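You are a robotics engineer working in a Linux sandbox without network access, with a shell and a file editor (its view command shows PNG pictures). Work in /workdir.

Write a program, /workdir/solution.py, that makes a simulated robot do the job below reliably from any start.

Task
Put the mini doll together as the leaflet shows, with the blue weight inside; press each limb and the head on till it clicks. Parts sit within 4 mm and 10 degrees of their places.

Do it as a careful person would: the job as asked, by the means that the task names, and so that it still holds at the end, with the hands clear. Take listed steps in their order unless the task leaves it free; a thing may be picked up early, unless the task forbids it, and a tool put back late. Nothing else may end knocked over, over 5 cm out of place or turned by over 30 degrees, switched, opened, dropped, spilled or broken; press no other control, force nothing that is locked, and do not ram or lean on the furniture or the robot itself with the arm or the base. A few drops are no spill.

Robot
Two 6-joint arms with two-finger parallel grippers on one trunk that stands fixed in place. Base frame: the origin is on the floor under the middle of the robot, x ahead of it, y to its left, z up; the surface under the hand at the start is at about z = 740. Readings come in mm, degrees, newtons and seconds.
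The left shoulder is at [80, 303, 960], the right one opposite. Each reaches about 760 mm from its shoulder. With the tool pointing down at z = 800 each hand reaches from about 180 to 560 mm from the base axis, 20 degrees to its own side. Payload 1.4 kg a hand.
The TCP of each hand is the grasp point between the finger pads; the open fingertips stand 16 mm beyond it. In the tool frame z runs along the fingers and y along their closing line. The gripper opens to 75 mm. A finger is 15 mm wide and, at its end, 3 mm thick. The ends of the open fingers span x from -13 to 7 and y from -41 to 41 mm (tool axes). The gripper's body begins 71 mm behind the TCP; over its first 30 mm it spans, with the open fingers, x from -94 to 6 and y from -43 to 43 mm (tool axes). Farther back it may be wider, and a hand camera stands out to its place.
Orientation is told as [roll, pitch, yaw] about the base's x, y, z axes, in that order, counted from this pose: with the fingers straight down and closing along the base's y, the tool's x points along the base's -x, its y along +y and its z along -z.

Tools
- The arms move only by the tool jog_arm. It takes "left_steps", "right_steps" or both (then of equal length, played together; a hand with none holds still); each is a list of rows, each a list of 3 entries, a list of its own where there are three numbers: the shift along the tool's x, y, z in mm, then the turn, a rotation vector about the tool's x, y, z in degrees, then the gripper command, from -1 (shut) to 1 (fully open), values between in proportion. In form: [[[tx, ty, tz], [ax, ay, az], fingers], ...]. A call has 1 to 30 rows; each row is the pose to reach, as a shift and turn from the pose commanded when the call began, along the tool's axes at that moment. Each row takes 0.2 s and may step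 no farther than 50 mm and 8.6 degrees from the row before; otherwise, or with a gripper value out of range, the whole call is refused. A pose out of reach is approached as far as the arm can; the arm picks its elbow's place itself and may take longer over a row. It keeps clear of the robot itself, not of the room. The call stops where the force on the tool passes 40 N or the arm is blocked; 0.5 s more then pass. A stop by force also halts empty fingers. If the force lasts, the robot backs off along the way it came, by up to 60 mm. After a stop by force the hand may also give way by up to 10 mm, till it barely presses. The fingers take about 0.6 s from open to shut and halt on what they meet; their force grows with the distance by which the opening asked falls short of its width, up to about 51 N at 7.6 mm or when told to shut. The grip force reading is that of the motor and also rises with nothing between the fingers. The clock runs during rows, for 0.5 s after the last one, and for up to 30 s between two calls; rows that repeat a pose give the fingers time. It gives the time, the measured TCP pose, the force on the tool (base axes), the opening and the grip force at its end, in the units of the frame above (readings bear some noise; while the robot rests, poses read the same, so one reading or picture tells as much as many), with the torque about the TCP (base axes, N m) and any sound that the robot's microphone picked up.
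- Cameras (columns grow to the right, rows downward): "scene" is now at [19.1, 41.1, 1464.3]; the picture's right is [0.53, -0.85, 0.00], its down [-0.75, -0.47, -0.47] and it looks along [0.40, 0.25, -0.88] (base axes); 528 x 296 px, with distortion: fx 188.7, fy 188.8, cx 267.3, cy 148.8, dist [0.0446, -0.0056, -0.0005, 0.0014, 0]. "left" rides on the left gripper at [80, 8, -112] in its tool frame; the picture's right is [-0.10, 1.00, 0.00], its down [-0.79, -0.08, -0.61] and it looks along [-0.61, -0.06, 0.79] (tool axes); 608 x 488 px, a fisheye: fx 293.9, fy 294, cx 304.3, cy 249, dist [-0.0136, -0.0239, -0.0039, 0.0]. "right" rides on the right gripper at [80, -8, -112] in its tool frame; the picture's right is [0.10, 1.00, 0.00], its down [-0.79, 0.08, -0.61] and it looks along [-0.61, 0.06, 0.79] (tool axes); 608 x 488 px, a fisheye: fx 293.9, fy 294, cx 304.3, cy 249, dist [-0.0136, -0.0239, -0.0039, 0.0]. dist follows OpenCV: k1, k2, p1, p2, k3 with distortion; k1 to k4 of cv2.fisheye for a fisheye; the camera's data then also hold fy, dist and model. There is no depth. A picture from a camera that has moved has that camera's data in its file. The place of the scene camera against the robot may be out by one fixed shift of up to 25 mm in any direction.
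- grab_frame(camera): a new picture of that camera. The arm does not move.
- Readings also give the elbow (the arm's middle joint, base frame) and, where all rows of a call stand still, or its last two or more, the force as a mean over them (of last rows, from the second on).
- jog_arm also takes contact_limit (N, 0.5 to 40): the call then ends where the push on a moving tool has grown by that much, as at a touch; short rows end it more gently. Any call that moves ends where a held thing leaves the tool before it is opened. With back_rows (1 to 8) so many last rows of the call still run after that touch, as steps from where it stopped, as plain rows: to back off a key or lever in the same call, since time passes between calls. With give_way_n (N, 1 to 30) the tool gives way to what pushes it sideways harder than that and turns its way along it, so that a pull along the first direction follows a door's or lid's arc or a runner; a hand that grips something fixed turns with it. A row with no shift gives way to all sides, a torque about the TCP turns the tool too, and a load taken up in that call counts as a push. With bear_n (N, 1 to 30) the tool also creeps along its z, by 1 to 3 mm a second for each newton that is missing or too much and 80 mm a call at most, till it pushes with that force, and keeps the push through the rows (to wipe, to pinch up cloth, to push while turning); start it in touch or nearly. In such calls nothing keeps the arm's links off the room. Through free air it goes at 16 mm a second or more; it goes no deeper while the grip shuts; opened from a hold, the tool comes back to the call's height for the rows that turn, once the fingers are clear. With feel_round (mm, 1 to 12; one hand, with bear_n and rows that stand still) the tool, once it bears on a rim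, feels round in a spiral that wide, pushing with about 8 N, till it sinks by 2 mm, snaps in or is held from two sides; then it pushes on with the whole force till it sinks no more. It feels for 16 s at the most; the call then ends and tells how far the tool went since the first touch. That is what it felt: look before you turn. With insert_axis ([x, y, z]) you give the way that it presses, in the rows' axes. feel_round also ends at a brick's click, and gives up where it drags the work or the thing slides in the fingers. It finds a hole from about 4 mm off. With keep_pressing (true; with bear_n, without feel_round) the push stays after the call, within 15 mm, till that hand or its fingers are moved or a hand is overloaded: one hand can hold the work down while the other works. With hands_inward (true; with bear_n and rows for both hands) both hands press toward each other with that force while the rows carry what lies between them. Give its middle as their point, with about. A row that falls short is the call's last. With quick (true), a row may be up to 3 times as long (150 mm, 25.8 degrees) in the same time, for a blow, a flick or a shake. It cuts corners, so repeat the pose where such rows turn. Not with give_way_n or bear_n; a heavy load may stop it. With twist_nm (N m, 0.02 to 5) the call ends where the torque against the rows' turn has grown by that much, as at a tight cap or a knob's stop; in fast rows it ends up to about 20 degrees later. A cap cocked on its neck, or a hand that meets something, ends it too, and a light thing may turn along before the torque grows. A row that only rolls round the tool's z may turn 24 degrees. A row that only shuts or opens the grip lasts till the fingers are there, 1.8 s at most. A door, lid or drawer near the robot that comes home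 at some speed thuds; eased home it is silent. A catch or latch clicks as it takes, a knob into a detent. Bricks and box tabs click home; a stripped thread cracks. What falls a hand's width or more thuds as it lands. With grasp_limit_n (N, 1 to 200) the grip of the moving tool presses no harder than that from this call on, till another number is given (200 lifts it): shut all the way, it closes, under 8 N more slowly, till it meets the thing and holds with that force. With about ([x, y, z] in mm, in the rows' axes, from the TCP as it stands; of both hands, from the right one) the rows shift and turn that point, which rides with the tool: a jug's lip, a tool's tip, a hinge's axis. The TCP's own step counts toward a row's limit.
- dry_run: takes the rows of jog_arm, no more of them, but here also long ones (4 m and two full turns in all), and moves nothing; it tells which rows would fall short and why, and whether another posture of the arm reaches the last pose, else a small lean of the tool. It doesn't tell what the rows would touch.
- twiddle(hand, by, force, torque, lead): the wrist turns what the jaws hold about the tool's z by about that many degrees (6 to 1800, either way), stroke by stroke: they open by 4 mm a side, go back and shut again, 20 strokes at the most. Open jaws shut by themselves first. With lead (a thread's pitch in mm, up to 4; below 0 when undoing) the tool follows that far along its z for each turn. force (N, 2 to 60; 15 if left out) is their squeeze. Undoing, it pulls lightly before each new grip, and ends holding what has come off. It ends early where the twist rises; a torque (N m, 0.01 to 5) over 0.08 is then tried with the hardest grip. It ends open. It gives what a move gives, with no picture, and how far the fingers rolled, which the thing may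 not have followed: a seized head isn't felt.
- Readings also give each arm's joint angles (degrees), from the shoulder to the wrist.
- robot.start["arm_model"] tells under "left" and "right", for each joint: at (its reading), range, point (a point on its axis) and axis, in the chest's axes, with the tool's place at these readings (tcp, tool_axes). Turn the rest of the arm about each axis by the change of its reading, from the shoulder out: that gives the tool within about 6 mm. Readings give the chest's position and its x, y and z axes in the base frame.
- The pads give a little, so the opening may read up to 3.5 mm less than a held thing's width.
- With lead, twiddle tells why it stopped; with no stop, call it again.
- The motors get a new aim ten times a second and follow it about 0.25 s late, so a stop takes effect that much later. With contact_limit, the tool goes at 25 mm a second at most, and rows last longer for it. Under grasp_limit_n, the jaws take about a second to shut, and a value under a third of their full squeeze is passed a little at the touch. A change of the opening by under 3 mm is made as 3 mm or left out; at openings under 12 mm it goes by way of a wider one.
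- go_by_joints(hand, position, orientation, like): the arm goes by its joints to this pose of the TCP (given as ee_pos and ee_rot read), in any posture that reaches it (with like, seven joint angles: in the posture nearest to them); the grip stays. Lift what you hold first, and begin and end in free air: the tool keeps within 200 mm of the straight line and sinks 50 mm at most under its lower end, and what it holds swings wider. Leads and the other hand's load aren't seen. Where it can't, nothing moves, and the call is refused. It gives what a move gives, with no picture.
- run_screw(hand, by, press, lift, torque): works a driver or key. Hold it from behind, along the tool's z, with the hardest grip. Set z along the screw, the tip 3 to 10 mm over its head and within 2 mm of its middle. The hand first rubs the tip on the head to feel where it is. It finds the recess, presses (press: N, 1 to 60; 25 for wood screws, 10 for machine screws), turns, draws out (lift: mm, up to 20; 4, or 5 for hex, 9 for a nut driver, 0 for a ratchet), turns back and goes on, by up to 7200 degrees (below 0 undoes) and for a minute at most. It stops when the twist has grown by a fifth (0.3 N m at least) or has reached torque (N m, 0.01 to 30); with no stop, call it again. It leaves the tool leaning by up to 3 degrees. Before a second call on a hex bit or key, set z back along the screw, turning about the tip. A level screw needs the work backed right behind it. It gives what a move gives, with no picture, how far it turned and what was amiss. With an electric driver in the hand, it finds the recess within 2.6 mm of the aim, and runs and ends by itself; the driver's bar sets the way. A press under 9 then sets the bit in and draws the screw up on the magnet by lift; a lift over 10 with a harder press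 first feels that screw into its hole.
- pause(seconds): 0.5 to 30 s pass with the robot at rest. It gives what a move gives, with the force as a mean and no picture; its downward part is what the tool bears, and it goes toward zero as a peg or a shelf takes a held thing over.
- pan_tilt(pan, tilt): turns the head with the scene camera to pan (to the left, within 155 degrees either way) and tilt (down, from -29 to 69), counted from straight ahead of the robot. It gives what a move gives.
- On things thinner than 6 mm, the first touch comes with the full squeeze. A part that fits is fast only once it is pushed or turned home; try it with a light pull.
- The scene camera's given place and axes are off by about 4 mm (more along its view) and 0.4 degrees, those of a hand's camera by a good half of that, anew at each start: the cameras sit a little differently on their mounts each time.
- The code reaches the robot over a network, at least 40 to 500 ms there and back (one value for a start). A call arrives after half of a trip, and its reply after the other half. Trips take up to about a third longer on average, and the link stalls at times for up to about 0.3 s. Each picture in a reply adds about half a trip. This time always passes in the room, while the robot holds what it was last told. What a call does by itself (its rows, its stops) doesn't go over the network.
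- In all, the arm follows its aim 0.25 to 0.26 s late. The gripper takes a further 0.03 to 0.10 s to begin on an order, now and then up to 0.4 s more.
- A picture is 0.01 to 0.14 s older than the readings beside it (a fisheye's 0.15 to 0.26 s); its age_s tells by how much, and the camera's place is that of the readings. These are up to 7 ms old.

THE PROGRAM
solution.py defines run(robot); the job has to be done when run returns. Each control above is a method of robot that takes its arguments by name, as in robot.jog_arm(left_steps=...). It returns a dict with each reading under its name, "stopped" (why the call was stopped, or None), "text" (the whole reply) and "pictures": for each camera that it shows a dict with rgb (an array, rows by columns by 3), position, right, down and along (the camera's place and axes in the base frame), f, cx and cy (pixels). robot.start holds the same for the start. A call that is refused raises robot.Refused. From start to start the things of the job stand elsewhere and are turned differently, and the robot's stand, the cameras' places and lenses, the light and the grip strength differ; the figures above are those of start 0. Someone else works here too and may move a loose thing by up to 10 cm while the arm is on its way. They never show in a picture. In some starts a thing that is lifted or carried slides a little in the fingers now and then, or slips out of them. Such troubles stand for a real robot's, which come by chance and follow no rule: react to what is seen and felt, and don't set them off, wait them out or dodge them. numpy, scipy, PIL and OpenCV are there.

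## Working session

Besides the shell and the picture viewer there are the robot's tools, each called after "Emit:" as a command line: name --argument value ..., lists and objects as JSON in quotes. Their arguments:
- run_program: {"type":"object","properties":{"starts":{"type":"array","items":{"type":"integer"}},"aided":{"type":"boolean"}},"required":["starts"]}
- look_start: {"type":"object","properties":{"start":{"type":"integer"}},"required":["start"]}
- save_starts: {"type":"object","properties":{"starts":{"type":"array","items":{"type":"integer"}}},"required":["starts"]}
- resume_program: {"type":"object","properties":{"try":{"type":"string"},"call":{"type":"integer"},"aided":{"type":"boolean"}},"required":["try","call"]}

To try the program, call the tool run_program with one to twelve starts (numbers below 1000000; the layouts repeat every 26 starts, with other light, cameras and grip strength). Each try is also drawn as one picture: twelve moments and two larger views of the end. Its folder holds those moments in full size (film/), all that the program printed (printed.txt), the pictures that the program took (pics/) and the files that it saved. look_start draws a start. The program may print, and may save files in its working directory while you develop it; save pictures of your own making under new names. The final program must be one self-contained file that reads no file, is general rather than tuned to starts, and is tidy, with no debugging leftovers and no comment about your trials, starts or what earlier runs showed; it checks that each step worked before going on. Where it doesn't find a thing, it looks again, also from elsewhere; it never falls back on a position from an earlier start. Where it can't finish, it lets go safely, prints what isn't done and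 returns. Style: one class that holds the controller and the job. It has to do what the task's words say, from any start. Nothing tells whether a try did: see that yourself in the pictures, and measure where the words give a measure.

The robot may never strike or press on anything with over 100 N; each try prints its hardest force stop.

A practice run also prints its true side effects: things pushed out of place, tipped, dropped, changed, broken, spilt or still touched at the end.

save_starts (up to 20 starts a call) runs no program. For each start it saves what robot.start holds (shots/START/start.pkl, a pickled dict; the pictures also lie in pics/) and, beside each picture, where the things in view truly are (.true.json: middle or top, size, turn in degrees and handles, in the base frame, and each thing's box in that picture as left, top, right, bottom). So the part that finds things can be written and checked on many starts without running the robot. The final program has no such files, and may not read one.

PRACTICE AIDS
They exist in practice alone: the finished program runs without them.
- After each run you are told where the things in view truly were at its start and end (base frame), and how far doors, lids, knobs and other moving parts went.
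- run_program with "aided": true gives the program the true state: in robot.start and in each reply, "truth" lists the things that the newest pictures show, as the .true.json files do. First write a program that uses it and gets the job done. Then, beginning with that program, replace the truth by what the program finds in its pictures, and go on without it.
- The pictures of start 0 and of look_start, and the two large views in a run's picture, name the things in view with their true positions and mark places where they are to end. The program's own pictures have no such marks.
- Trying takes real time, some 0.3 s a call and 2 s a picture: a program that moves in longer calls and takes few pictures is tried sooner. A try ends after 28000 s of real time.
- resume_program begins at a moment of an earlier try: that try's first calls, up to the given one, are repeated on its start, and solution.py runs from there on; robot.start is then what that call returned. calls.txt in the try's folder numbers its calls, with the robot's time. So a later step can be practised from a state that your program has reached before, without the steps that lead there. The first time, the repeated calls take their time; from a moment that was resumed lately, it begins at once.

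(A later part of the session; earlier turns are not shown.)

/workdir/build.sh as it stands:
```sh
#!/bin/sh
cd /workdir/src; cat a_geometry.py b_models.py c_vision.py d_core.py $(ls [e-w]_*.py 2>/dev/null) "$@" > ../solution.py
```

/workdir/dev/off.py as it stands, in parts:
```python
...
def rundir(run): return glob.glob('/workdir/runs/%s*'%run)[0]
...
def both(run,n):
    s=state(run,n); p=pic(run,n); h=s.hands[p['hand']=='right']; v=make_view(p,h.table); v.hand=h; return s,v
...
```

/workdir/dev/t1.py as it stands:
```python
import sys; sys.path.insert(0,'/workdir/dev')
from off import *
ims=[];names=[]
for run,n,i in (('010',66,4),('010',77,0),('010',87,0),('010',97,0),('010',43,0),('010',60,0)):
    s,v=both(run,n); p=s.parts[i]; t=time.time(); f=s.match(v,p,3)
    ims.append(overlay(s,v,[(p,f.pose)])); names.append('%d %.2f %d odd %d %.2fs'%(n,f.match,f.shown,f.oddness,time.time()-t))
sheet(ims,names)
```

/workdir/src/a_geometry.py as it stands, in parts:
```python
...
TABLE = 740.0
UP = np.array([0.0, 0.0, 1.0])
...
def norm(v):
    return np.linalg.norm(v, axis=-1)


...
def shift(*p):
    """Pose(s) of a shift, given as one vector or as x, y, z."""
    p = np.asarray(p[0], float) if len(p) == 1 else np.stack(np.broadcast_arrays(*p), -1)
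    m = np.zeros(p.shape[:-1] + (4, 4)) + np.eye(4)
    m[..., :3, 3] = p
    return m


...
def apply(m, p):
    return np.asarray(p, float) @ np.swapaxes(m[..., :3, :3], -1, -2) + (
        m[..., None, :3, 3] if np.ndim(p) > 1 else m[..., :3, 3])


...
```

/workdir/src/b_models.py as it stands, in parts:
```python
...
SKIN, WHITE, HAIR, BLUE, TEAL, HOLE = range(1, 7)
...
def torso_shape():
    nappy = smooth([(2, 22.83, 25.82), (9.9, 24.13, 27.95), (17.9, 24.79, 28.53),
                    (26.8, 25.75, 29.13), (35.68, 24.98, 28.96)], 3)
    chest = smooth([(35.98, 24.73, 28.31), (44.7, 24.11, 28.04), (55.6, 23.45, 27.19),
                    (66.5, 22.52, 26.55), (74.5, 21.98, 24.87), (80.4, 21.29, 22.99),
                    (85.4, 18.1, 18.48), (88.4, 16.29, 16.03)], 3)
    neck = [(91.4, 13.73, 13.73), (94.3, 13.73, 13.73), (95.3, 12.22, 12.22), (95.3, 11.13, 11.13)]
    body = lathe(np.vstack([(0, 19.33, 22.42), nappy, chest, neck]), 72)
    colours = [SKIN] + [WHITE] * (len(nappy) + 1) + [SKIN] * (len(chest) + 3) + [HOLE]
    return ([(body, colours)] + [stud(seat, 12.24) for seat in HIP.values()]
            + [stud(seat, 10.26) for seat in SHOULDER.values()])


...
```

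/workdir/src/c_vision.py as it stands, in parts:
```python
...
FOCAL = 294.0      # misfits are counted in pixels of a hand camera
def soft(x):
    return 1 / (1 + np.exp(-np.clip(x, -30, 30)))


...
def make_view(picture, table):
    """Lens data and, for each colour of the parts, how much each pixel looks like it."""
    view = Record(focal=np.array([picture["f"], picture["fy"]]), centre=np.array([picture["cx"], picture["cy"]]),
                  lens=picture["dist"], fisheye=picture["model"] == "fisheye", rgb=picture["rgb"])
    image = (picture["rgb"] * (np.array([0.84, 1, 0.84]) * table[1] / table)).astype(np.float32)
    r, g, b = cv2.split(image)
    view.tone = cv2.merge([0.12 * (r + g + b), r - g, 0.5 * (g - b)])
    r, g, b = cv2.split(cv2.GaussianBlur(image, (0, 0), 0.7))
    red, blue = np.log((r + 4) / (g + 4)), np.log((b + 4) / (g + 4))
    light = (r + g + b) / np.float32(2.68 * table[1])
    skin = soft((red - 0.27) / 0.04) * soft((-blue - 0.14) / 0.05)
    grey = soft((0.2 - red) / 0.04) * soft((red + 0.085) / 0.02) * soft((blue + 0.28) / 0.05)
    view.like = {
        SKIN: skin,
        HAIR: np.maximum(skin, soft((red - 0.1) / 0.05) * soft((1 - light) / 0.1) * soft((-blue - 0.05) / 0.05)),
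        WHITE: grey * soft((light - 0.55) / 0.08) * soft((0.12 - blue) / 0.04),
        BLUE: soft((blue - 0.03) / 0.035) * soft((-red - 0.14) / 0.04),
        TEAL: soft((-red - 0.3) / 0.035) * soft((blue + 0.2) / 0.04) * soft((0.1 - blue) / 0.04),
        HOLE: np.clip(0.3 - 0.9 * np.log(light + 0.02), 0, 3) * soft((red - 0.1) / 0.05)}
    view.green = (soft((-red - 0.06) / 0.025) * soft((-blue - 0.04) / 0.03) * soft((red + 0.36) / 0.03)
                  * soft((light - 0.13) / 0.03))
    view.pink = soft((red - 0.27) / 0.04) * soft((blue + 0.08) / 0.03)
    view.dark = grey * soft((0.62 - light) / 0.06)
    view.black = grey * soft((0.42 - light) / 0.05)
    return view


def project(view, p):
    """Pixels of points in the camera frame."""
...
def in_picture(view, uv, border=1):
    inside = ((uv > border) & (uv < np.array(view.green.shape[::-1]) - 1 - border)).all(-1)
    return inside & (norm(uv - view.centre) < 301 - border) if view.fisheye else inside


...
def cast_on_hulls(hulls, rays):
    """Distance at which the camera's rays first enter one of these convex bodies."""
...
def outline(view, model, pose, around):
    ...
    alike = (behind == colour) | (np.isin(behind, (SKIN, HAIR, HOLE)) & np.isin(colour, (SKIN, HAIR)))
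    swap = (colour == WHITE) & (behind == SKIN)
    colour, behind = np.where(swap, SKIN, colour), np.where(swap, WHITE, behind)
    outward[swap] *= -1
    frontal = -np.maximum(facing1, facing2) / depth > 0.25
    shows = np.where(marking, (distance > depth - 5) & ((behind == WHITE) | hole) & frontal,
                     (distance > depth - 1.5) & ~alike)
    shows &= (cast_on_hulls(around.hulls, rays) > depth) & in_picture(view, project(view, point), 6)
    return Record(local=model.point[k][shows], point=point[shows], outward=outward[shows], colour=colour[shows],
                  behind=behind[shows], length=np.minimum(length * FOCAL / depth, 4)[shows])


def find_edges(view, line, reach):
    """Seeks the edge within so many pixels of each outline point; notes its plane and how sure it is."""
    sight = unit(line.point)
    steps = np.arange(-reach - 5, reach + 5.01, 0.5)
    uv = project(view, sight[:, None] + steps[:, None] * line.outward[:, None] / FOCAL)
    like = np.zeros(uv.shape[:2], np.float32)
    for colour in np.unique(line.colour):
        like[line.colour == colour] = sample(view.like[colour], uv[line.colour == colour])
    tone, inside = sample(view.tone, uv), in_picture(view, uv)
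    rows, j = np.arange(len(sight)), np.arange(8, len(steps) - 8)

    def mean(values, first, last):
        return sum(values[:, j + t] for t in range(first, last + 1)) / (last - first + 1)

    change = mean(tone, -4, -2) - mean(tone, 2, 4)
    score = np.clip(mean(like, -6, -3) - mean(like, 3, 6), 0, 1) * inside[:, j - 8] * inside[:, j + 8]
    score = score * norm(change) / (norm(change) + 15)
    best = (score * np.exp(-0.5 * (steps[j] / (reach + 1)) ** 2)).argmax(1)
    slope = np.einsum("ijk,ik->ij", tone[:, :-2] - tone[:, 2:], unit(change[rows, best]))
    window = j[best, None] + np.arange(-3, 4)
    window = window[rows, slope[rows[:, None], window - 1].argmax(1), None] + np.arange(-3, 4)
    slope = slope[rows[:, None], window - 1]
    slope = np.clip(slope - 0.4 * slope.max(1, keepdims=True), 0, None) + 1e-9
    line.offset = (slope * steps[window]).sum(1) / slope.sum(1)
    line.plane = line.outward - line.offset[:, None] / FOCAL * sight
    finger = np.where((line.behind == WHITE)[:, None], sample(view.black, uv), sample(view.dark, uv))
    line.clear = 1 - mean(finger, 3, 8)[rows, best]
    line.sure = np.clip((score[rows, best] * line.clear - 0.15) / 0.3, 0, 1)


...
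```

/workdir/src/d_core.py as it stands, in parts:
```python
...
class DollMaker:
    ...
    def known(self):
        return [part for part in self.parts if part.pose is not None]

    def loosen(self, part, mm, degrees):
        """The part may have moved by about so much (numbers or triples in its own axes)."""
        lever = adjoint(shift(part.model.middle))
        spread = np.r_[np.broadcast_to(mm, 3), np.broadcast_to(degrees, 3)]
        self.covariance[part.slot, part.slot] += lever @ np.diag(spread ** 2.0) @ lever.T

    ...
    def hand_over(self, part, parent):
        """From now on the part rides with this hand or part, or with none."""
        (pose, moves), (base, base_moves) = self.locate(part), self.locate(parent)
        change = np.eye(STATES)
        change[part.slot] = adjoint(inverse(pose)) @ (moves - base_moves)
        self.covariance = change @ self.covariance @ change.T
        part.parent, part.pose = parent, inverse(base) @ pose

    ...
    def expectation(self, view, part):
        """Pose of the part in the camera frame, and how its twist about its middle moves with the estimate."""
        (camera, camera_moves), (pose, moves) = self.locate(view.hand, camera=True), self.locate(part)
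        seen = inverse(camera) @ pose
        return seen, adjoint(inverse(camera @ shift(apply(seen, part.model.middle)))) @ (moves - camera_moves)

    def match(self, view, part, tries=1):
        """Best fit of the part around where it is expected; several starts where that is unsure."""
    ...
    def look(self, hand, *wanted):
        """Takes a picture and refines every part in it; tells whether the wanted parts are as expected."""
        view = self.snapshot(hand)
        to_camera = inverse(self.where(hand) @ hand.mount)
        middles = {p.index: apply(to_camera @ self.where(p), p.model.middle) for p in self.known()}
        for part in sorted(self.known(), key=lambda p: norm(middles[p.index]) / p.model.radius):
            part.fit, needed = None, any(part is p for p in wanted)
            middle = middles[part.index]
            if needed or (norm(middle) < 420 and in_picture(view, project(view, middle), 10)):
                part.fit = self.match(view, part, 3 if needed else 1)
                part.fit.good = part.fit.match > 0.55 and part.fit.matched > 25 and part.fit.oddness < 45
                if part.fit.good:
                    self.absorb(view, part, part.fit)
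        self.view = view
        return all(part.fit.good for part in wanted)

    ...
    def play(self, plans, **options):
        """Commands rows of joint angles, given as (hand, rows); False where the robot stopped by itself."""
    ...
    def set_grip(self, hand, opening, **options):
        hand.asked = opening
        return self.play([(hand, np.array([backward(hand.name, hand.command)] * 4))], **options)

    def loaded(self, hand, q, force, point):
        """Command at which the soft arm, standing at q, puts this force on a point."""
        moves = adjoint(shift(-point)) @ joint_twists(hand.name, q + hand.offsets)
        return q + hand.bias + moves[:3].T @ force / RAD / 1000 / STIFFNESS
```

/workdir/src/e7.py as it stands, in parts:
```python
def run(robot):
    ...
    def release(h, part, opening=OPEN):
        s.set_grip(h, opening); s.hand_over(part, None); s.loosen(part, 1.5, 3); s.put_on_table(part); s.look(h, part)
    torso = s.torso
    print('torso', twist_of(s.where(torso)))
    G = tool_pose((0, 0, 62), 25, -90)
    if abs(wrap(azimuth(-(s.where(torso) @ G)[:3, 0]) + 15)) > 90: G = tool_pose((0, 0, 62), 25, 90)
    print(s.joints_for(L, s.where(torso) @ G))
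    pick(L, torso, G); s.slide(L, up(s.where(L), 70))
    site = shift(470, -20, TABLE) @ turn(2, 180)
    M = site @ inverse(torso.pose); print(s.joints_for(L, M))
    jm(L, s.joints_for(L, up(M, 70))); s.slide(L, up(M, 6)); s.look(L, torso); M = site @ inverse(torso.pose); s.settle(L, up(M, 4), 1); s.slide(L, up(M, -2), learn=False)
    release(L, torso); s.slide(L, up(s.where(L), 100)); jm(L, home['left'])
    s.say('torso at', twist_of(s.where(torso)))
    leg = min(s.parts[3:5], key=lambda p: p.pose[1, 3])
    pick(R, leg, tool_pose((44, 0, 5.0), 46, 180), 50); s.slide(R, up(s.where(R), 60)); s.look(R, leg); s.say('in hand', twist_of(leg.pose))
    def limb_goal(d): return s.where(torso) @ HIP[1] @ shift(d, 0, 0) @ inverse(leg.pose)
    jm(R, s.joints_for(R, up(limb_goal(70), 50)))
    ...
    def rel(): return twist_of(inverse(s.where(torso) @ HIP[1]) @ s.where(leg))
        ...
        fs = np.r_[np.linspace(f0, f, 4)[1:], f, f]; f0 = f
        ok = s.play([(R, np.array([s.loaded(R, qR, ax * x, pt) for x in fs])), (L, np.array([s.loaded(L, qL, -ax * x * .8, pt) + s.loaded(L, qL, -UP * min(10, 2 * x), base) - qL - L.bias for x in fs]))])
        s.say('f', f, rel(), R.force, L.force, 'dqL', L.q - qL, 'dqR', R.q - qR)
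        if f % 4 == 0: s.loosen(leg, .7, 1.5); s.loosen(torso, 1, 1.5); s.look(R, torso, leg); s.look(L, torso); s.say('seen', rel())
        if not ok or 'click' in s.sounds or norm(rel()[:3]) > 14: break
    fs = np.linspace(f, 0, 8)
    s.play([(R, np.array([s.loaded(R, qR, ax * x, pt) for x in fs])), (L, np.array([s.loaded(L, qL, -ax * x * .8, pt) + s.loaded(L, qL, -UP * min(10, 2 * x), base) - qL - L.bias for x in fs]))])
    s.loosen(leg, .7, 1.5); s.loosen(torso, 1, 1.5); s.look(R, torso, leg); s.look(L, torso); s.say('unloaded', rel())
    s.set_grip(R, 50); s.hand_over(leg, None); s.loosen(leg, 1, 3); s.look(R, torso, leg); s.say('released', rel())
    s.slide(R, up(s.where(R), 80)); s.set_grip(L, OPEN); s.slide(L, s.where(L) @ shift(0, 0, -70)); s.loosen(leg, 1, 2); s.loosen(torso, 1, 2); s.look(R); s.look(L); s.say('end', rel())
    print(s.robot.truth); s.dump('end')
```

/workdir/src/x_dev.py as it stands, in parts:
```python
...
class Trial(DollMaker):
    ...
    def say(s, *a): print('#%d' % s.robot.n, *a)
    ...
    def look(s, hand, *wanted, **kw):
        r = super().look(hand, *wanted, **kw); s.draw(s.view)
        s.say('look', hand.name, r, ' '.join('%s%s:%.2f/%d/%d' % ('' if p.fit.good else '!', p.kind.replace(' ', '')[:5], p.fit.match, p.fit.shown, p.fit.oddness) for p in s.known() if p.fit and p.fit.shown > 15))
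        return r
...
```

View /workdir/tmp/a.png

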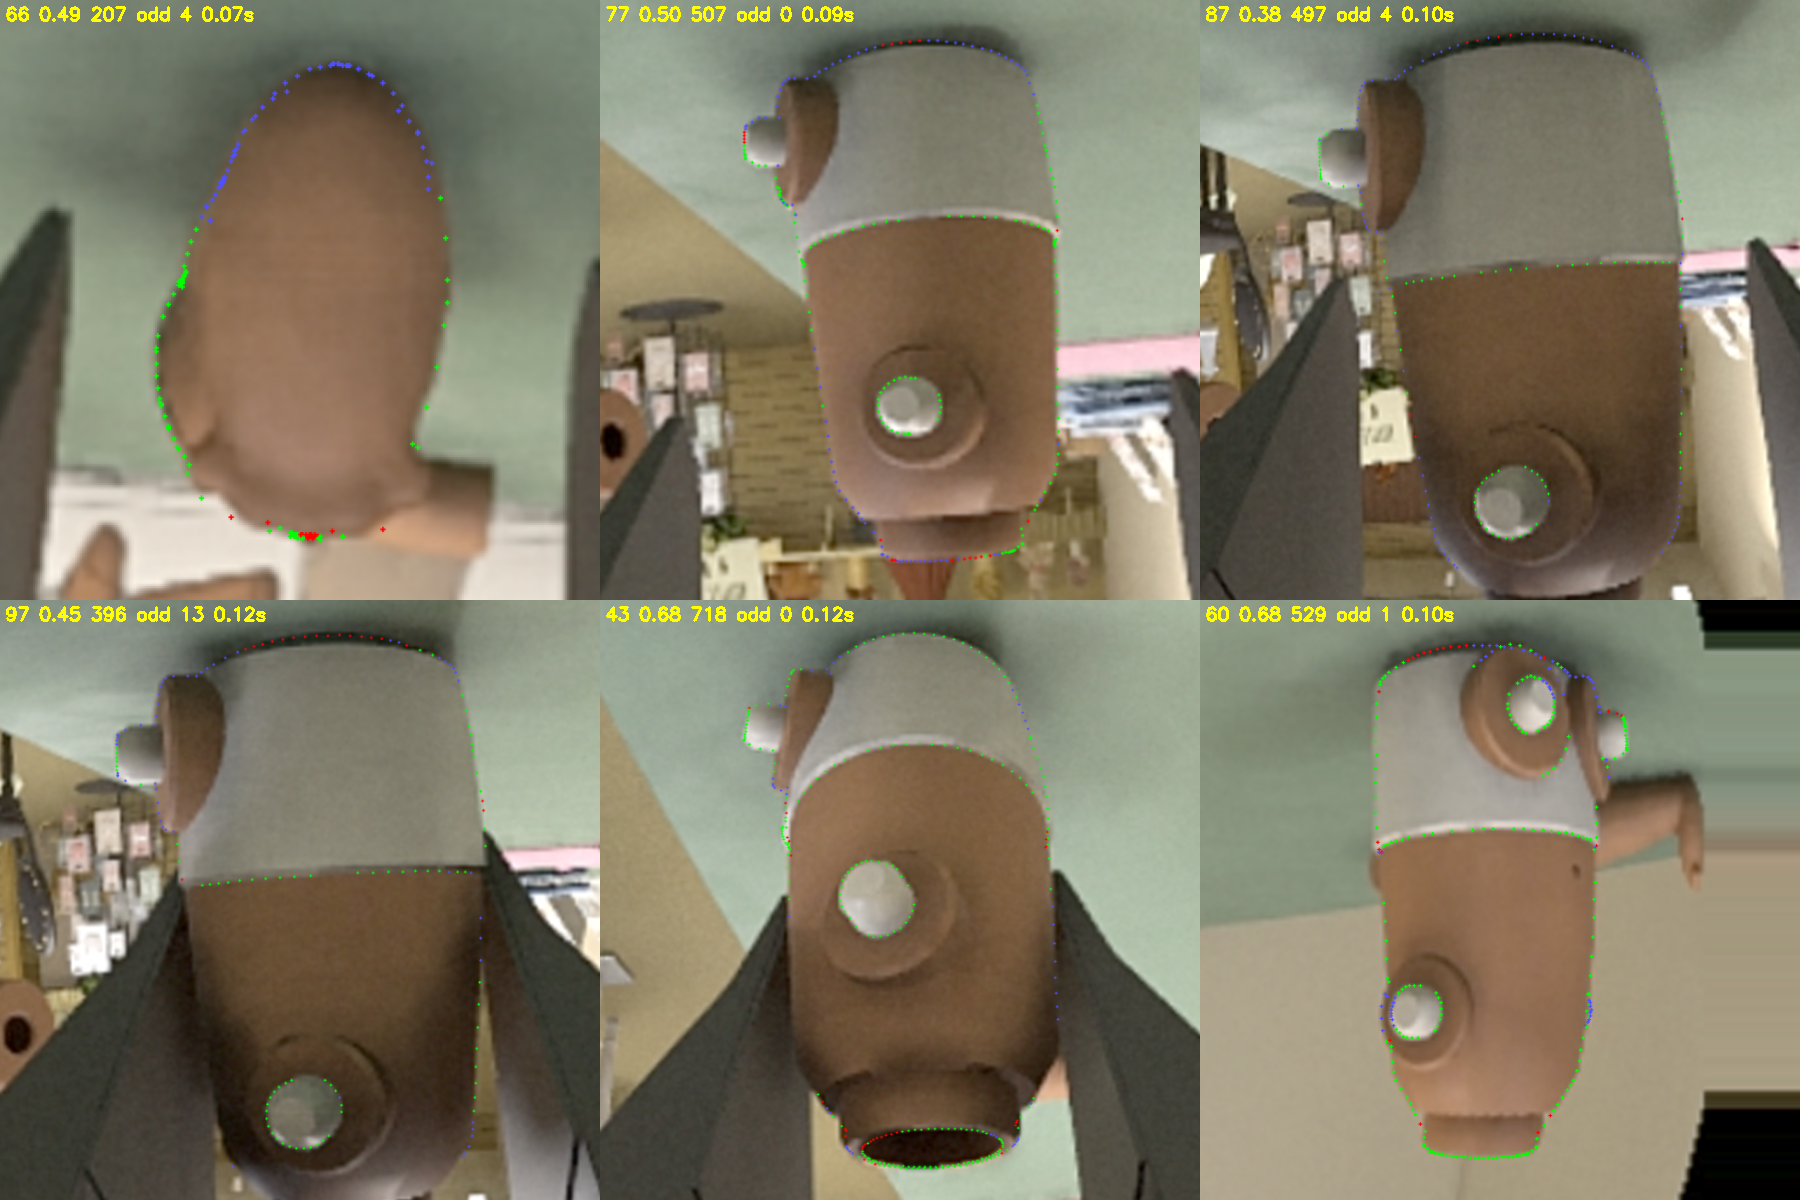

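```bash
cd /workdir; python3 - <<'E'
import re
p='src/c_vision.py'; t=open(p).read()
t=t.replace('''    return Record(local=model.point[k][shows], point=point[shows], outward=outward[shows], colour=colour[shows],
                  behind=behind[shows], length=np.minimum(length * FOCAL / depth, 4)[shows])''','''    by_hand = cast_on_hulls([planes - [0, 0, 0, 5] for planes in around.hulls], rays[shows]) < depth[shows] + 40
    return Record(local=model.point[k][shows], point=point[shows], outward=outward[shows], colour=colour[shows],
                  behind=behind[shows], length=np.minimum(length * FOCAL / depth, 4)[shows], by_hand=by_hand)''')
t=t.replace('''    score = np.clip(mean(like, -6, -3) - mean(like, 3, 6), 0, 1) * inside[:, j - 8] * inside[:, j + 8]
    score = score * norm(change) / (norm(change) + 15)''','''    within = mean(like, -6, -3)
    score = np.maximum(np.clip(within - mean(like, 3, 6), 0, 1) * norm(change) / (norm(change) + 10),
                       np.clip(within, 0, 1) * 0.5 * soft((norm(change) - 9) / 2)) * inside[:, j - 8] * inside[:, j + 8]''')
t=t.replace("line.clear = 1 - mean(finger, 3, 8)[rows, best]","line.clear = 1 - line.by_hand * mean(finger, 3, 8)[rows, best]")
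t=t.replace("WHITE: grey * soft((light - 0.55) / 0.08)","WHITE: grey * soft((light - 0.45) / 0.08)")
t=t.replace("soft((red + 0.085) / 0.02)","soft((red + 0.095) / 0.02)")
open(p,'w').write(t)
p='src/b_models.py'; t=open(p).read()
t=t.replace("np.vstack([(0, 19.33, 22.42), nappy, chest, neck])","np.vstack([nappy, chest, neck])").replace("colours = [SKIN] + [WHITE] * (len(nappy) + 1) +","colours = [WHITE] * (len(nappy) + 1) +")
open(p,'w').write(t)
E
cat > dev/t2.py <<'E'
import sys; sys.path.insert(0,'/workdir/dev')
from off import *
rng=np.random.default_rng(0); T={};F={}
for run,top in (('010',100),('009',200)):
  for f in sorted(glob.glob(rundir(run)+'/**/*.pic',recursive=True)):
    n=int(f[-8:-4])
    if n>top: continue
    s,v=both(run,n)
    for p in s.known():
        m=apply(s.expectation(v,p)[0],p.model.middle)
        if norm(m)>350 or not in_picture(v,project(v,m),10): continue
        s.loosen(p,1.5,2); f=s.match(v,p,3)
        if f.shown>45: T.setdefault(p.kind,[]).append((f.match,run,n))
        P=p.pose; a=rng.uniform(0,6.3); d=rng.uniform(25,60)
        if p.parent is None:
            p.pose=shift(d*np.cos(a),d*np.sin(a),0)@P; f=s.match(v,p,3); p.pose=P
            if f.shown>45 and f.oddness<45: F.setdefault(p.kind,[]).append((f.match,run,n))
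for k in T:
    print(k,len(T[k]),np.percentile([x[0] for x in T[k]],[0,10,50]),[x[1:] for x in sorted(T[k])[:3]],'false',np.percentile([x[0] for x in F.get(k,[(0,)])],[50,90,100]))
E
python3 dev/t1.py; python3 dev/t2.py
```

```text
torso 28 [0.56 0.64 0.8 ] [('010', 87), ('010', 100), ('010', 97)] false [0.09 0.56 0.82]
leg 33 [0.2  0.6  0.92] [('009', 39), ('010', 87), ('010', 71)] false [0.   0.97 0.99]
right arm 5 [0.84 0.86 0.91] [('010', 20), ('010', 18), ('009', 20)] false [0.   0.1  0.19]
weight 4 [0.94 0.94 0.95] [('009', 39), ('010', 43), ('010', 54)] false [0.01 0.02 0.02]
soother 7 [0.73 0.76 0.79] [('010', 77), ('010', 87), ('010', 100)] false [0.   0.39 0.78]
left arm 5 [0.57 0.57 0.62] [('010', 87), ('010', 100), ('010', 97)] false [0.21 0.3  0.32]
```

View /workdir/tmp/a.png

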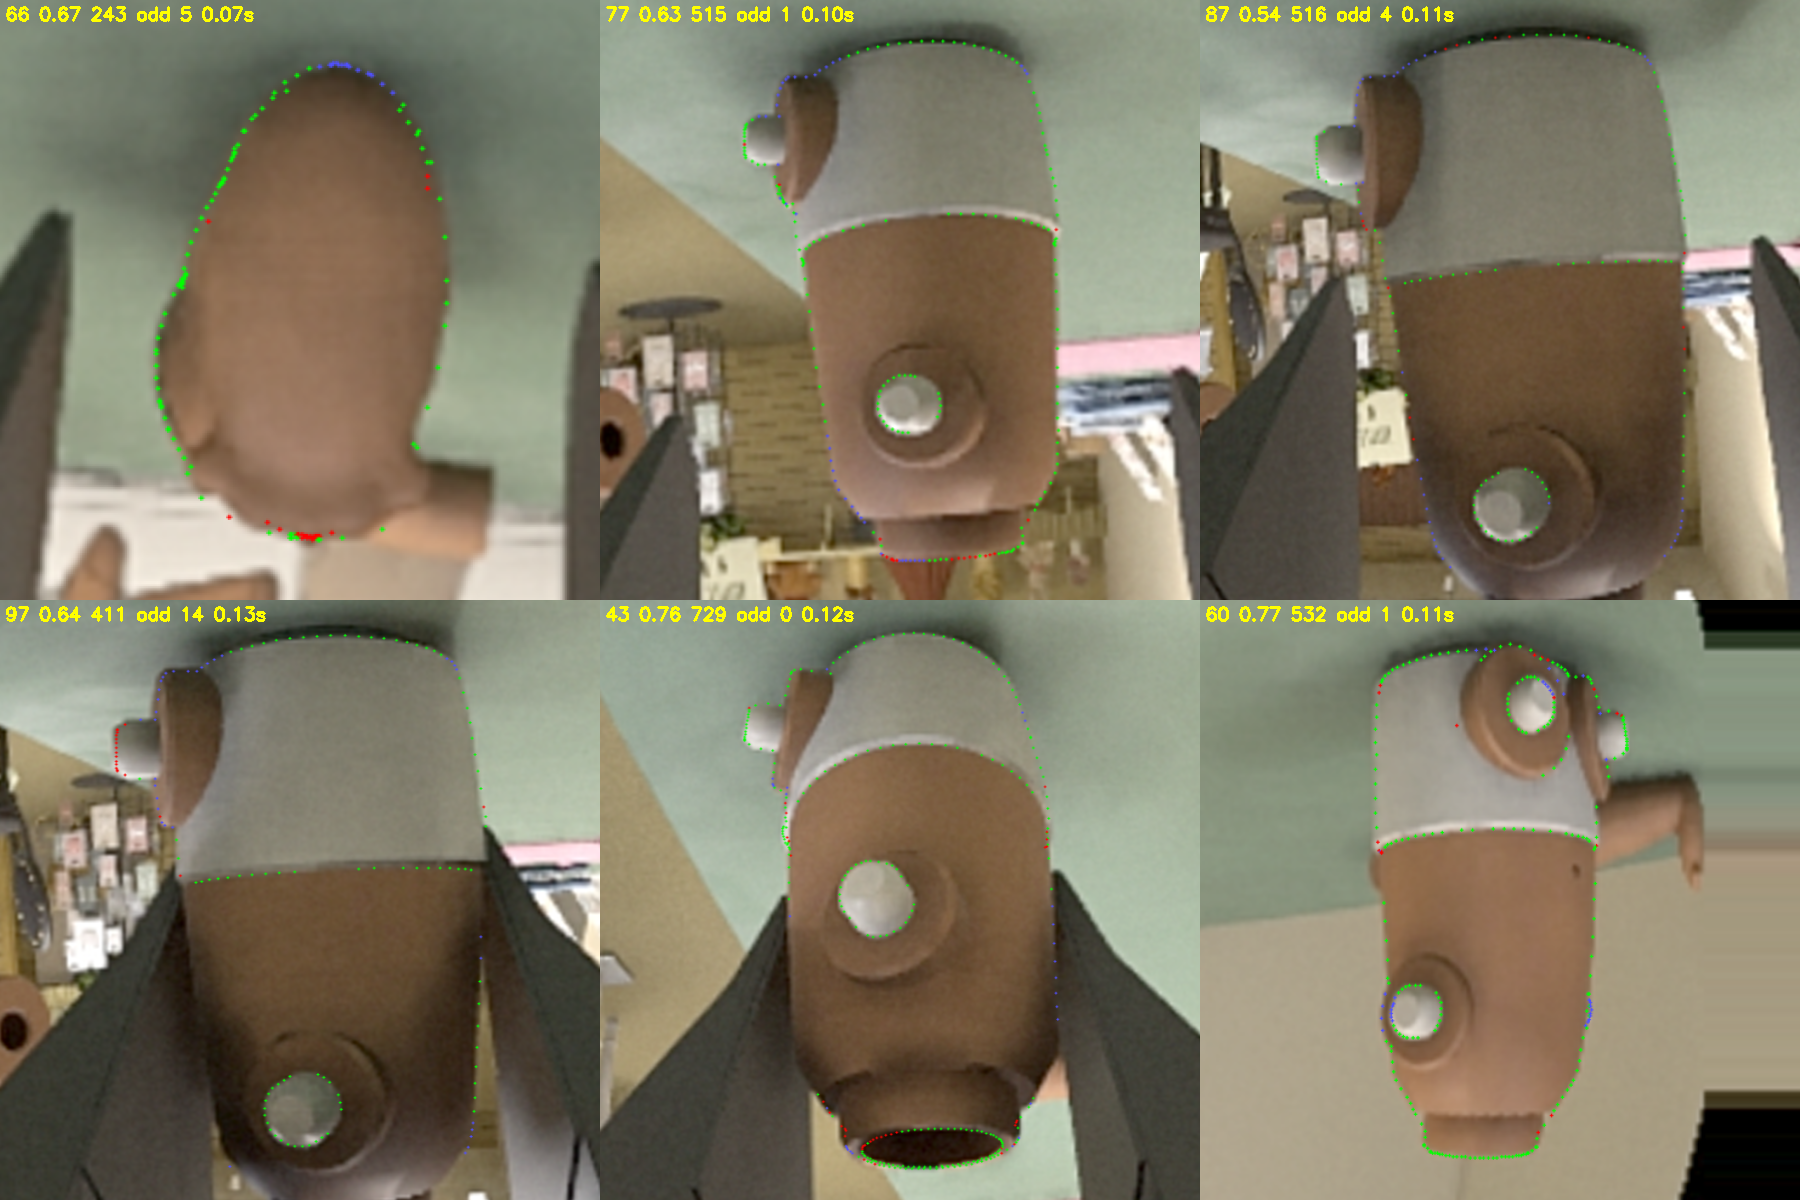

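```bash
cd /workdir; sed -i 's/part.fit.match > 0.55 and/part.fit.match > 0.48 and/' src/d_core.py; python3 - <<'E'
t=open('/workdir/src/e7.py').read()
t=t.replace("shift(470, -20, TABLE)","shift(480, -90, TABLE)")
i=t.index("    f0 = 0"); j=t.index("    s.set_grip(R, 50); s.hand_over(leg, None)")
t=t[:i]+'''    for f in (3, 5, 7, 9, 11, 13, 15, 18, 21, 24, 28):
        fs = np.r_[np.linspace(1, f, 7)[1:], f, f, np.linspace(f, 1, 7)[1:], 1]
        ok = s.play([(R, np.array([s.loaded(R, qR, ax * x, pt) for x in fs])), (L, np.array([s.loaded(L, qL, -ax * x * .9, pt) + s.loaded(L, qL, -UP * min(12, x), base) - qL - L.bias for x in fs]))])
        s.say('f', f, rel(), R.force, L.force, 'dqL', L.q - qL, 'dqR', R.q - qR)
        click = 'click' in s.sounds
        s.loosen(leg, .7, 1.5); s.loosen(torso, 1, 1.5); s.look(R, torso, leg); s.look(L, torso); s.say('seen', rel())
        if not ok or click or norm(rel()[:3]) > 14: break
'''+t[j:]
open('/workdir/src/e7.py','w').write(t)
E
./build.sh x_dev.py e7.py
```

```text
(no output)
```

Emit:
run_program --starts '[13,39,65]' --aided true

```text
start 13: the program ran to its end; ended at 234 s after 159 calls; force stops 0; side effects: none; picture: runs/014_start13/film.png
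truly, at the start (base frame, mm): mini doll torso middle [491.0, 185.0, 788.0], turned 13.0 degrees; body weight middle [683.0, -12.0, 781.0], turned 3.0 degrees; mini doll leg middle [511.0, 100.0, 758.0], turned -18.0 degrees; mini doll leg middle [472.0, -202.0, 758.0], turned 7.0 degrees; mini doll arm middle [627.0, 139.0, 750.0], turned 150.0 degrees; mini doll arm middle [666.0, -172.0, 750.0], turned -169.0 degrees; mini doll head middle [676.0, -291.0, 774.0], turned 17.0 degrees
truly, at the end (base frame, mm): mini doll torso middle [474.0, -80.0, 788.0], turned -89.0 degrees; body weight middle [683.0, -12.0, 781.0], turned 3.0 degrees; mini doll leg middle [510.0, 101.0, 758.0], turned -20.0 degrees; mini doll leg middle [410.0, -117.0, 758.0], turned -177.0 degrees; mini doll arm middle [627.0, 139.0, 750.0], turned 150.0 degrees; mini doll arm middle [666.0, -172.0, 750.0], turned -169.0 degrees; mini doll head middle [676.0, -291.0, 774.0], turned 17.0 degrees; magnetic soother middle [686.0, -74.0, 748.0], turned -96.0 degrees; leaflet middle [878.0, -186.0, 873.0], turned -92.0 degrees
 look right False head:0.69/163/1 leg:0.72/187/1 leg:0.94/139/0 lefta:0.78/141/0 !sooth:0.57/23/0
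#149 look left True torso:0.62/387/0 head:0.69/149/0 !leg:0.31/94/2 lefta:0.58/212/0 sooth:0.71/71/0
#149 seen [10.27  3.38  0.49 -1.97 -0.02  1.53]
#150 STOPPED stopped in row 11 (right hand): the arm was blocked; the commanded pose is now the measured one
#150 f 28 [17.19  4.61 -0.49 -1.76 -2.21  1.52] [-4.1 -0.8  1.4] [-2.1  0.8  1.5] dqL [ 0.52 -0.14  0.15 -2.91  2.8  -0.52] dqR [-0.07 -1.8  -0.01  3.81 -0.02 -0.18]
#151 look right False !torso:0.79/20/0 head:0.70/162/2 leg:0.69/182/7 leg:0.89/144/0 lefta:0.77/139/4
#152 look left False !torso:0.31/387/9 !head:0.17/161/0 !leg:0.04/127/0 !lefta:0.16/221/0
#152 seen [18.15  4.61 -1.06 -2.39 -2.35  1.48]
#154 look right False torso:0.54/212/8 head:0.73/162/1 leg:0.73/174/8 !leg:0.17/199/4 lefta:0.76/143/4
#154 released [ 4.57  1.11 10.44 -1.44  0.94  1.03]
#158 look right True torso:0.85/488/9 head:0.73/159/1 weigh:0.87/65/0 leg:0.83/168/11 leg:0.77/201/14 lefta:0.88/148/4 sooth:0.85/50/0
#159 look left True torso:0.71/474/4 weigh:0.97/166/18 !leg:0.10/202/0 lefta:0.69/179/2 sooth:0.72/66/0
#159 end [ 2.86 -0.62  1.2  -1.36 -3.91  4.07]
[{'name': 'mini doll torso', 'centre': [474.0, -80.0, 788.0], 'size': [58.0, 50.0, 96.0], 'yaw': -89.0, 'tilt': 0, 'foot_top_z': [740.0, 836.0]}, {'name': 'body weight', 'centre': [683.0, -12.0, 781.0], 'size': [21.0, 21.0, 82.0], 'yaw': 3.0, 'tilt': 0, 'foot_top_z': [740.0, 822.0]}, {'name': 'mini doll leg', 'centre': [510.0, 101.0, 758.0], 'size': [36.0, 27.0, 82.0], 'yaw': -20.0, 'tilt': 90, 'foot_top_z': [740.0, 776.0]}, {'name': 'mini doll leg', 'centre': [410.0, -117.0, 758.0], 'size': [36.0, 27.0, 82.0], 'yaw': -177.0, 'tilt': 92, 'foot_top_z': [738.0, 778.0]}, {'name': 'mini doll arm', 'centre': [627.0, 139.0, 750.0], 'size': [63.0, 22.0, 45.0], 'yaw': 150.0, 'tilt': 93, 'foot_top_z':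 [737.0, 763.0]}, {'name': 'mini doll arm', 'centre': [666.0, -172.0, 750.0], 'size': [63.0, 22.0, 45.0], 'yaw': -169.0, 'tilt': 94, 'foot_top_z': [737.0, 763.0]}, {'name': 'mini doll head', 'centre': [676.0, -291.0, 774.0], 'size': [61.0, 64.0, 68.0], 'yaw': 17.0, 'tilt': 0, 'foot_top_z': [740.0, 808.0]}, {'name': 'magnetic soother', 'centre': [686.0, -74.0, 748.0], 'size': [21.0, 21.0, 15.0], 'yaw': -96.0, 'tilt': 0, 'foot_top_z': [740.0, 755.0]}, {'name': 'leaflet', 'centre': [878.0, -186.0, 873.0], 'size': [420.0, 193.0, 265.0], 'yaw': -92.0, 'tilt': 0, 'foot_top_z': [740.0, 1005.0]}]

start 39: the program ran to its end; ended at 214 s after 151 calls; force stops 0; side effects: md leg b on the floor; picture: runs/014_start39/film.png
truly, at the start (base frame, mm): mini doll torso middle [491.0, 185.0, 788.0], turned 13.0 degrees; body weight middle [683.0, -13.0, 781.0], turned 3.0 degrees; mini doll leg middle [511.0, 100.0, 758.0], turned -18.0 degrees; mini doll leg middle [472.0, -202.0, 758.0], turned 7.0 degrees; mini doll arm middle [627.0, 139.0, 750.0], turned 150.0 degrees; mini doll arm middle [666.0, -172.0, 750.0], turned -169.0 degrees; mini doll head middle [676.0, -291.0, 774.0], turned 17.0 degrees; magnetic soother middle [686.0, -74.0, 748.0], turned -96.0 degrees
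truly, at the end (base frame, mm): mini doll torso middle [482.0, 251.0, 788.0], turned 22.0 degrees; body weight middle [683.0, -13.0, 781.0], turned 3.0 degrees; mini doll leg middle [511.0, 100.0, 758.0], turned -18.0 degrees; mini doll leg middle [538.0, -31.0, 16.0], turned -154.0 degrees; mini doll arm middle [666.0, -172.0, 750.0], turned -169.0 degrees; mini doll head middle [676.0, -291.0, 774.0], turned 17.0 degrees; magnetic soother middle [686.0, -74.0, 748.0], turned -96.0 degrees
 [-2.48 -5.12 -0.27  0.4  -7.37  2.08]
#139 f 24 [-3.16 -6.09  0.58  0.39 -7.16  1.98] [ 0.9  2.1 -1.6] [ 1.7 -1.6 -1.7] dqL [0.31 1.45 1.11 1.34 0.33 0.6 ] dqR [ 0.19 -0.27 -0.41 -0.21 -0.78 -0.28]
#140 look right False head:0.73/157/0 !leg:0.40/160/0 leg:0.87/144/0 lefta:0.74/138/0
#141 look left False !torso:0.04/238/0 head:0.80/163/0 !leg:0.34/109/0 lefta:0.68/221/2
#141 seen [-3.25 -6.32  0.14  0.2  -7.59  2.11]
#142 STOPPED stopped in row 12 (right hand): the arm was blocked; the commanded pose is now the measured one
#142 f 28 [  9.89  -9.86  -3.87  -0.02 -10.72   3.43] [-3.6 -1.9  1. ] [ 2.3 -0.2  0. ] dqL [0.92 1.71 1.29 2.73 1.2  1.98] dqR [ 0.3  -1.63 -0.17  3.98 -2.02 -0.75]
#143 look right False !head:0.14/156/0 !leg:0.23/110/0 leg:0.82/155/0 !lefta:0.11/144/0
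#144 look left False !torso:0.07/189/0 !head:0.17/159/0 !leg:0.03/127/0 lefta:0.52/218/0
#144 seen [ 10.06 -10.01  -4.     0.29 -10.96   3.59]
#146 look right False !torso:0.00/132/0 !head:0.37/158/4 !leg:0.40/96/0 !leg:0.02/204/0 !lefta:0.26/124/0
#146 released [ 0.26 -2.17 -0.05  0.57 -8.53  1.87]
#148 jog_arm ['heard: thud']
#150 look right True !torso:0.00/506/0 head:0.75/153/0 leg:0.82/98/0 !leg:0.00/225/0 lefta:0.89/139/0
#151 look left True !torso:0.00/330/0 !leg:0.00/247/0 lefta:0.73/175/7 sooth:0.66/54/0
#151 end [ 0.69 -2.15 -0.06  0.57 -8.58  1.87]
[{'name': 'mini doll torso', 'centre': [482.0, 251.0, 788.0], 'size': [58.0, 50.0, 96.0], 'yaw': 22.0, 'tilt': 0, 'foot_top_z': [740.0, 836.0]}, {'name': 'body weight', 'centre': [683.0, -13.0, 781.0], 'size': [21.0, 21.0, 82.0], 'yaw': 3.0, 'tilt': 0, 'foot_top_z': [740.0, 822.0]}, {'name': 'mini doll leg', 'centre': [511.0, 100.0, 758.0], 'size': [36.0, 27.0, 82.0], 'yaw': -18.0, 'tilt': 90, 'foot_top_z': [740.0, 776.0]}, {'name': 'mini doll leg', 'centre': [538.0, -31.0, 16.0], 'size': [36.0, 27.0, 82.0], 'yaw': -154.0, 'tilt': 92, 'foot_top_z': [-8.0, 40.0]}, {'name': 'mini doll arm', 'centre': [627.0, 139.0, 750.0], 'size': [63.0, 22.0, 45.0], 'yaw': 150.0, 'tilt': 93, 'foot_top_z': [737.0, 763.0]}, {'name': 'mini doll arm', 'centre': [666.0, -172.0, 750.0], 'size': [63.0, 22.0, 45.0], 'yaw': -169.0, 'tilt': 94, 'foot_top_z': [737.0, 763.0]}, {'name': 'mini doll head', 'centre': [676.0, -291.0, 774.0], 'size': [61.0, 64.0, 68.0], 'yaw': 17.0, 'tilt': 0, 'foot_top_z': [740.0, 808.0]}, {'name': 'magnetic soother', 'centre': [686.0, -74.0, 748.0], 'size': [21.0, 21.0, 15.0], 'yaw': -96.0, 'tilt': 0, 'foot_top_z': [740.0, 755.0]}]

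start 65: the program ran to its end; ended at 183 s after 130 calls; force stops 0; side effects: none; picture: runs/014_start65/film.png
truly, at the start (base frame, mm): mini doll torso middle [491.0, 185.0, 788.0], turned 13.0 degrees; body weight middle [683.0, -13.0, 781.0], turned 3.0 degrees; mini doll leg middle [511.0, 100.0, 758.0], turned -18.0 degrees; mini doll leg middle [472.0, -202.0, 758.0], turned 7.0 degrees; mini doll arm middle [627.0, 139.0, 750.0], turned 150.0 degrees; mini doll arm middle [666.0, -172.0, 750.0], turned -169.0 degrees; mini doll head middle [676.0, -291.0, 774.0], turned 17.0 degrees
truly, at the end (base frame, mm): mini doll torso middle [471.0, -89.0, 788.0], turned -91.0 degrees; body weight middle [683.0, -13.0, 781.0], turned 3.0 degrees; mini doll leg middle [511.0, 100.0, 758.0], turned -18.0 degrees; mini doll leg middle [461.0, -299.0, 752.0], turned -85.0 degrees; mini doll arm middle [627.0, 139.0, 750.0], turned 150.0 degrees; mini doll arm middle [666.0, -172.0, 750.0], turned -169.0 degrees; mini doll head middle [676.0, -291.0, 774.0], turned 17.0 degrees; magnetic soother middle [686.0, -74.0, 748.0], turned -96.0 degrees; leaflet middle [878.0, -186.0, 873.0], turned -92.0 degrees
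.5 0.1 0. ] dqL [ 0.08 -0.04  0.16  0.14 -0.49  0.36] dqR [-0.16  0.05 -0.38 -1.34 -0.14 -0.05]
#119 look right False torso:0.70/162/7 head:0.67/160/1 leg:0.75/192/0 !leg:0.08/137/1 lefta:0.65/144/0 sooth:0.66/46/0
#120 look left True torso:0.54/391/4 head:0.59/166/3 !leg:0.00/112/0 !lefta:0.38/224/1
#120 seen [-10.59   1.61   5.22  -0.39   2.33   0.01]
#121 f 5 [-13.06   2.08   7.7   -0.33   3.13  -0.15] [ 1.5  0.3 -0.2] [0.1 0.8 2.1] dqL [ 0.01  0.06  0.09  0.3  -1.09  0.46] dqR [-0.16  0.1  -0.31 -2.24  0.09 -0.08]
#122 look right False torso:0.69/179/2 head:0.68/163/0 leg:0.80/193/0 !leg:0.21/168/2 lefta:0.68/145/0 sooth:0.58/47/0
#123 look left True torso:0.54/395/2 !head:0.47/166/2 !leg:0.00/96/0 !lefta:0.38/223/1
#123 seen [-14.81   2.37   7.53  -0.23   3.7    0.07]
#125 look right False torso:0.67/190/4 head:0.72/159/0 leg:0.83/191/0 !leg:0.13/176/1 lefta:0.72/143/0 !sooth:0.63/19/0
#125 released [-13.38   3.     6.92   0.6    3.19  -0.35]
#129 look right True torso:0.83/485/1 head:0.66/155/1 leg:0.90/172/5 !leg:0.05/214/0 lefta:0.88/144/1
#130 look left True torso:0.58/468/6 !leg:0.00/170/0 !lefta:0.47/189/3 sooth:0.59/69/0
#130 end [-13.8    3.35   7.88   1.14   2.98  -0.95]
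[{'name': 'mini doll torso', 'centre': [471.0, -89.0, 788.0], 'size': [58.0, 50.0, 96.0], 'yaw': -91.0, 'tilt': 0, 'foot_top_z': [740.0, 836.0]}, {'name': 'body weight', 'centre': [683.0, -13.0, 781.0], 'size': [21.0, 21.0, 82.0], 'yaw': 3.0, 'tilt': 0, 'foot_top_z': [740.0, 822.0]}, {'name': 'mini doll leg', 'centre': [511.0, 100.0, 758.0], 'size': [36.0, 27.0, 82.0], 'yaw': -18.0, 'tilt': 90, 'foot_top_z': [740.0, 776.0]}, {'name': 'mini doll leg', 'centre': [461.0, -299.0, 752.0], 'size': [36.0, 27.0, 82.0], 'yaw': -85.0, 'tilt': 95, 'foot_top_z': [735.0, 770.0]}, {'name': 'mini doll arm', 'centre': [627.0, 139.0, 750.0], 'size': [63.0, 22.0, 45.0], 'yaw': 150.0, 'tilt': 93, 'foot_top_z': [737.0, 763.0]}, {'name': 'mini doll arm', 'centre': [666.0, -172.0, 750.0], 'size': [63.0, 22.0, 45.0], 'yaw': -169.0, 'tilt': 94, 'foot_top_z': [737.0, 763.0]}, {'name': 'mini doll head', 'centre': [676.0, -291.0, 774.0], 'size': [61.0, 64.0, 68.0], 'yaw': 17.0, 'tilt': 0, 'foot_top_z': [740.0, 808.0]}, {'name': 'magnetic soother', 'centre': [686.0, -74.0, 748.0], 'size': [21.0, 21.0, 15.0], 'yaw': -96.0, 'tilt': 0, 'foot_top_z': [740.0, 755.0]}, {'name': 'leaflet', 'centre': [878.0, -186.0, 873.0], 'size': [420.0, 193.0, 265.0], 'yaw': -92.0, 'tilt': 0, 'foot_top_z': [740.0, 1005.0]}]
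```

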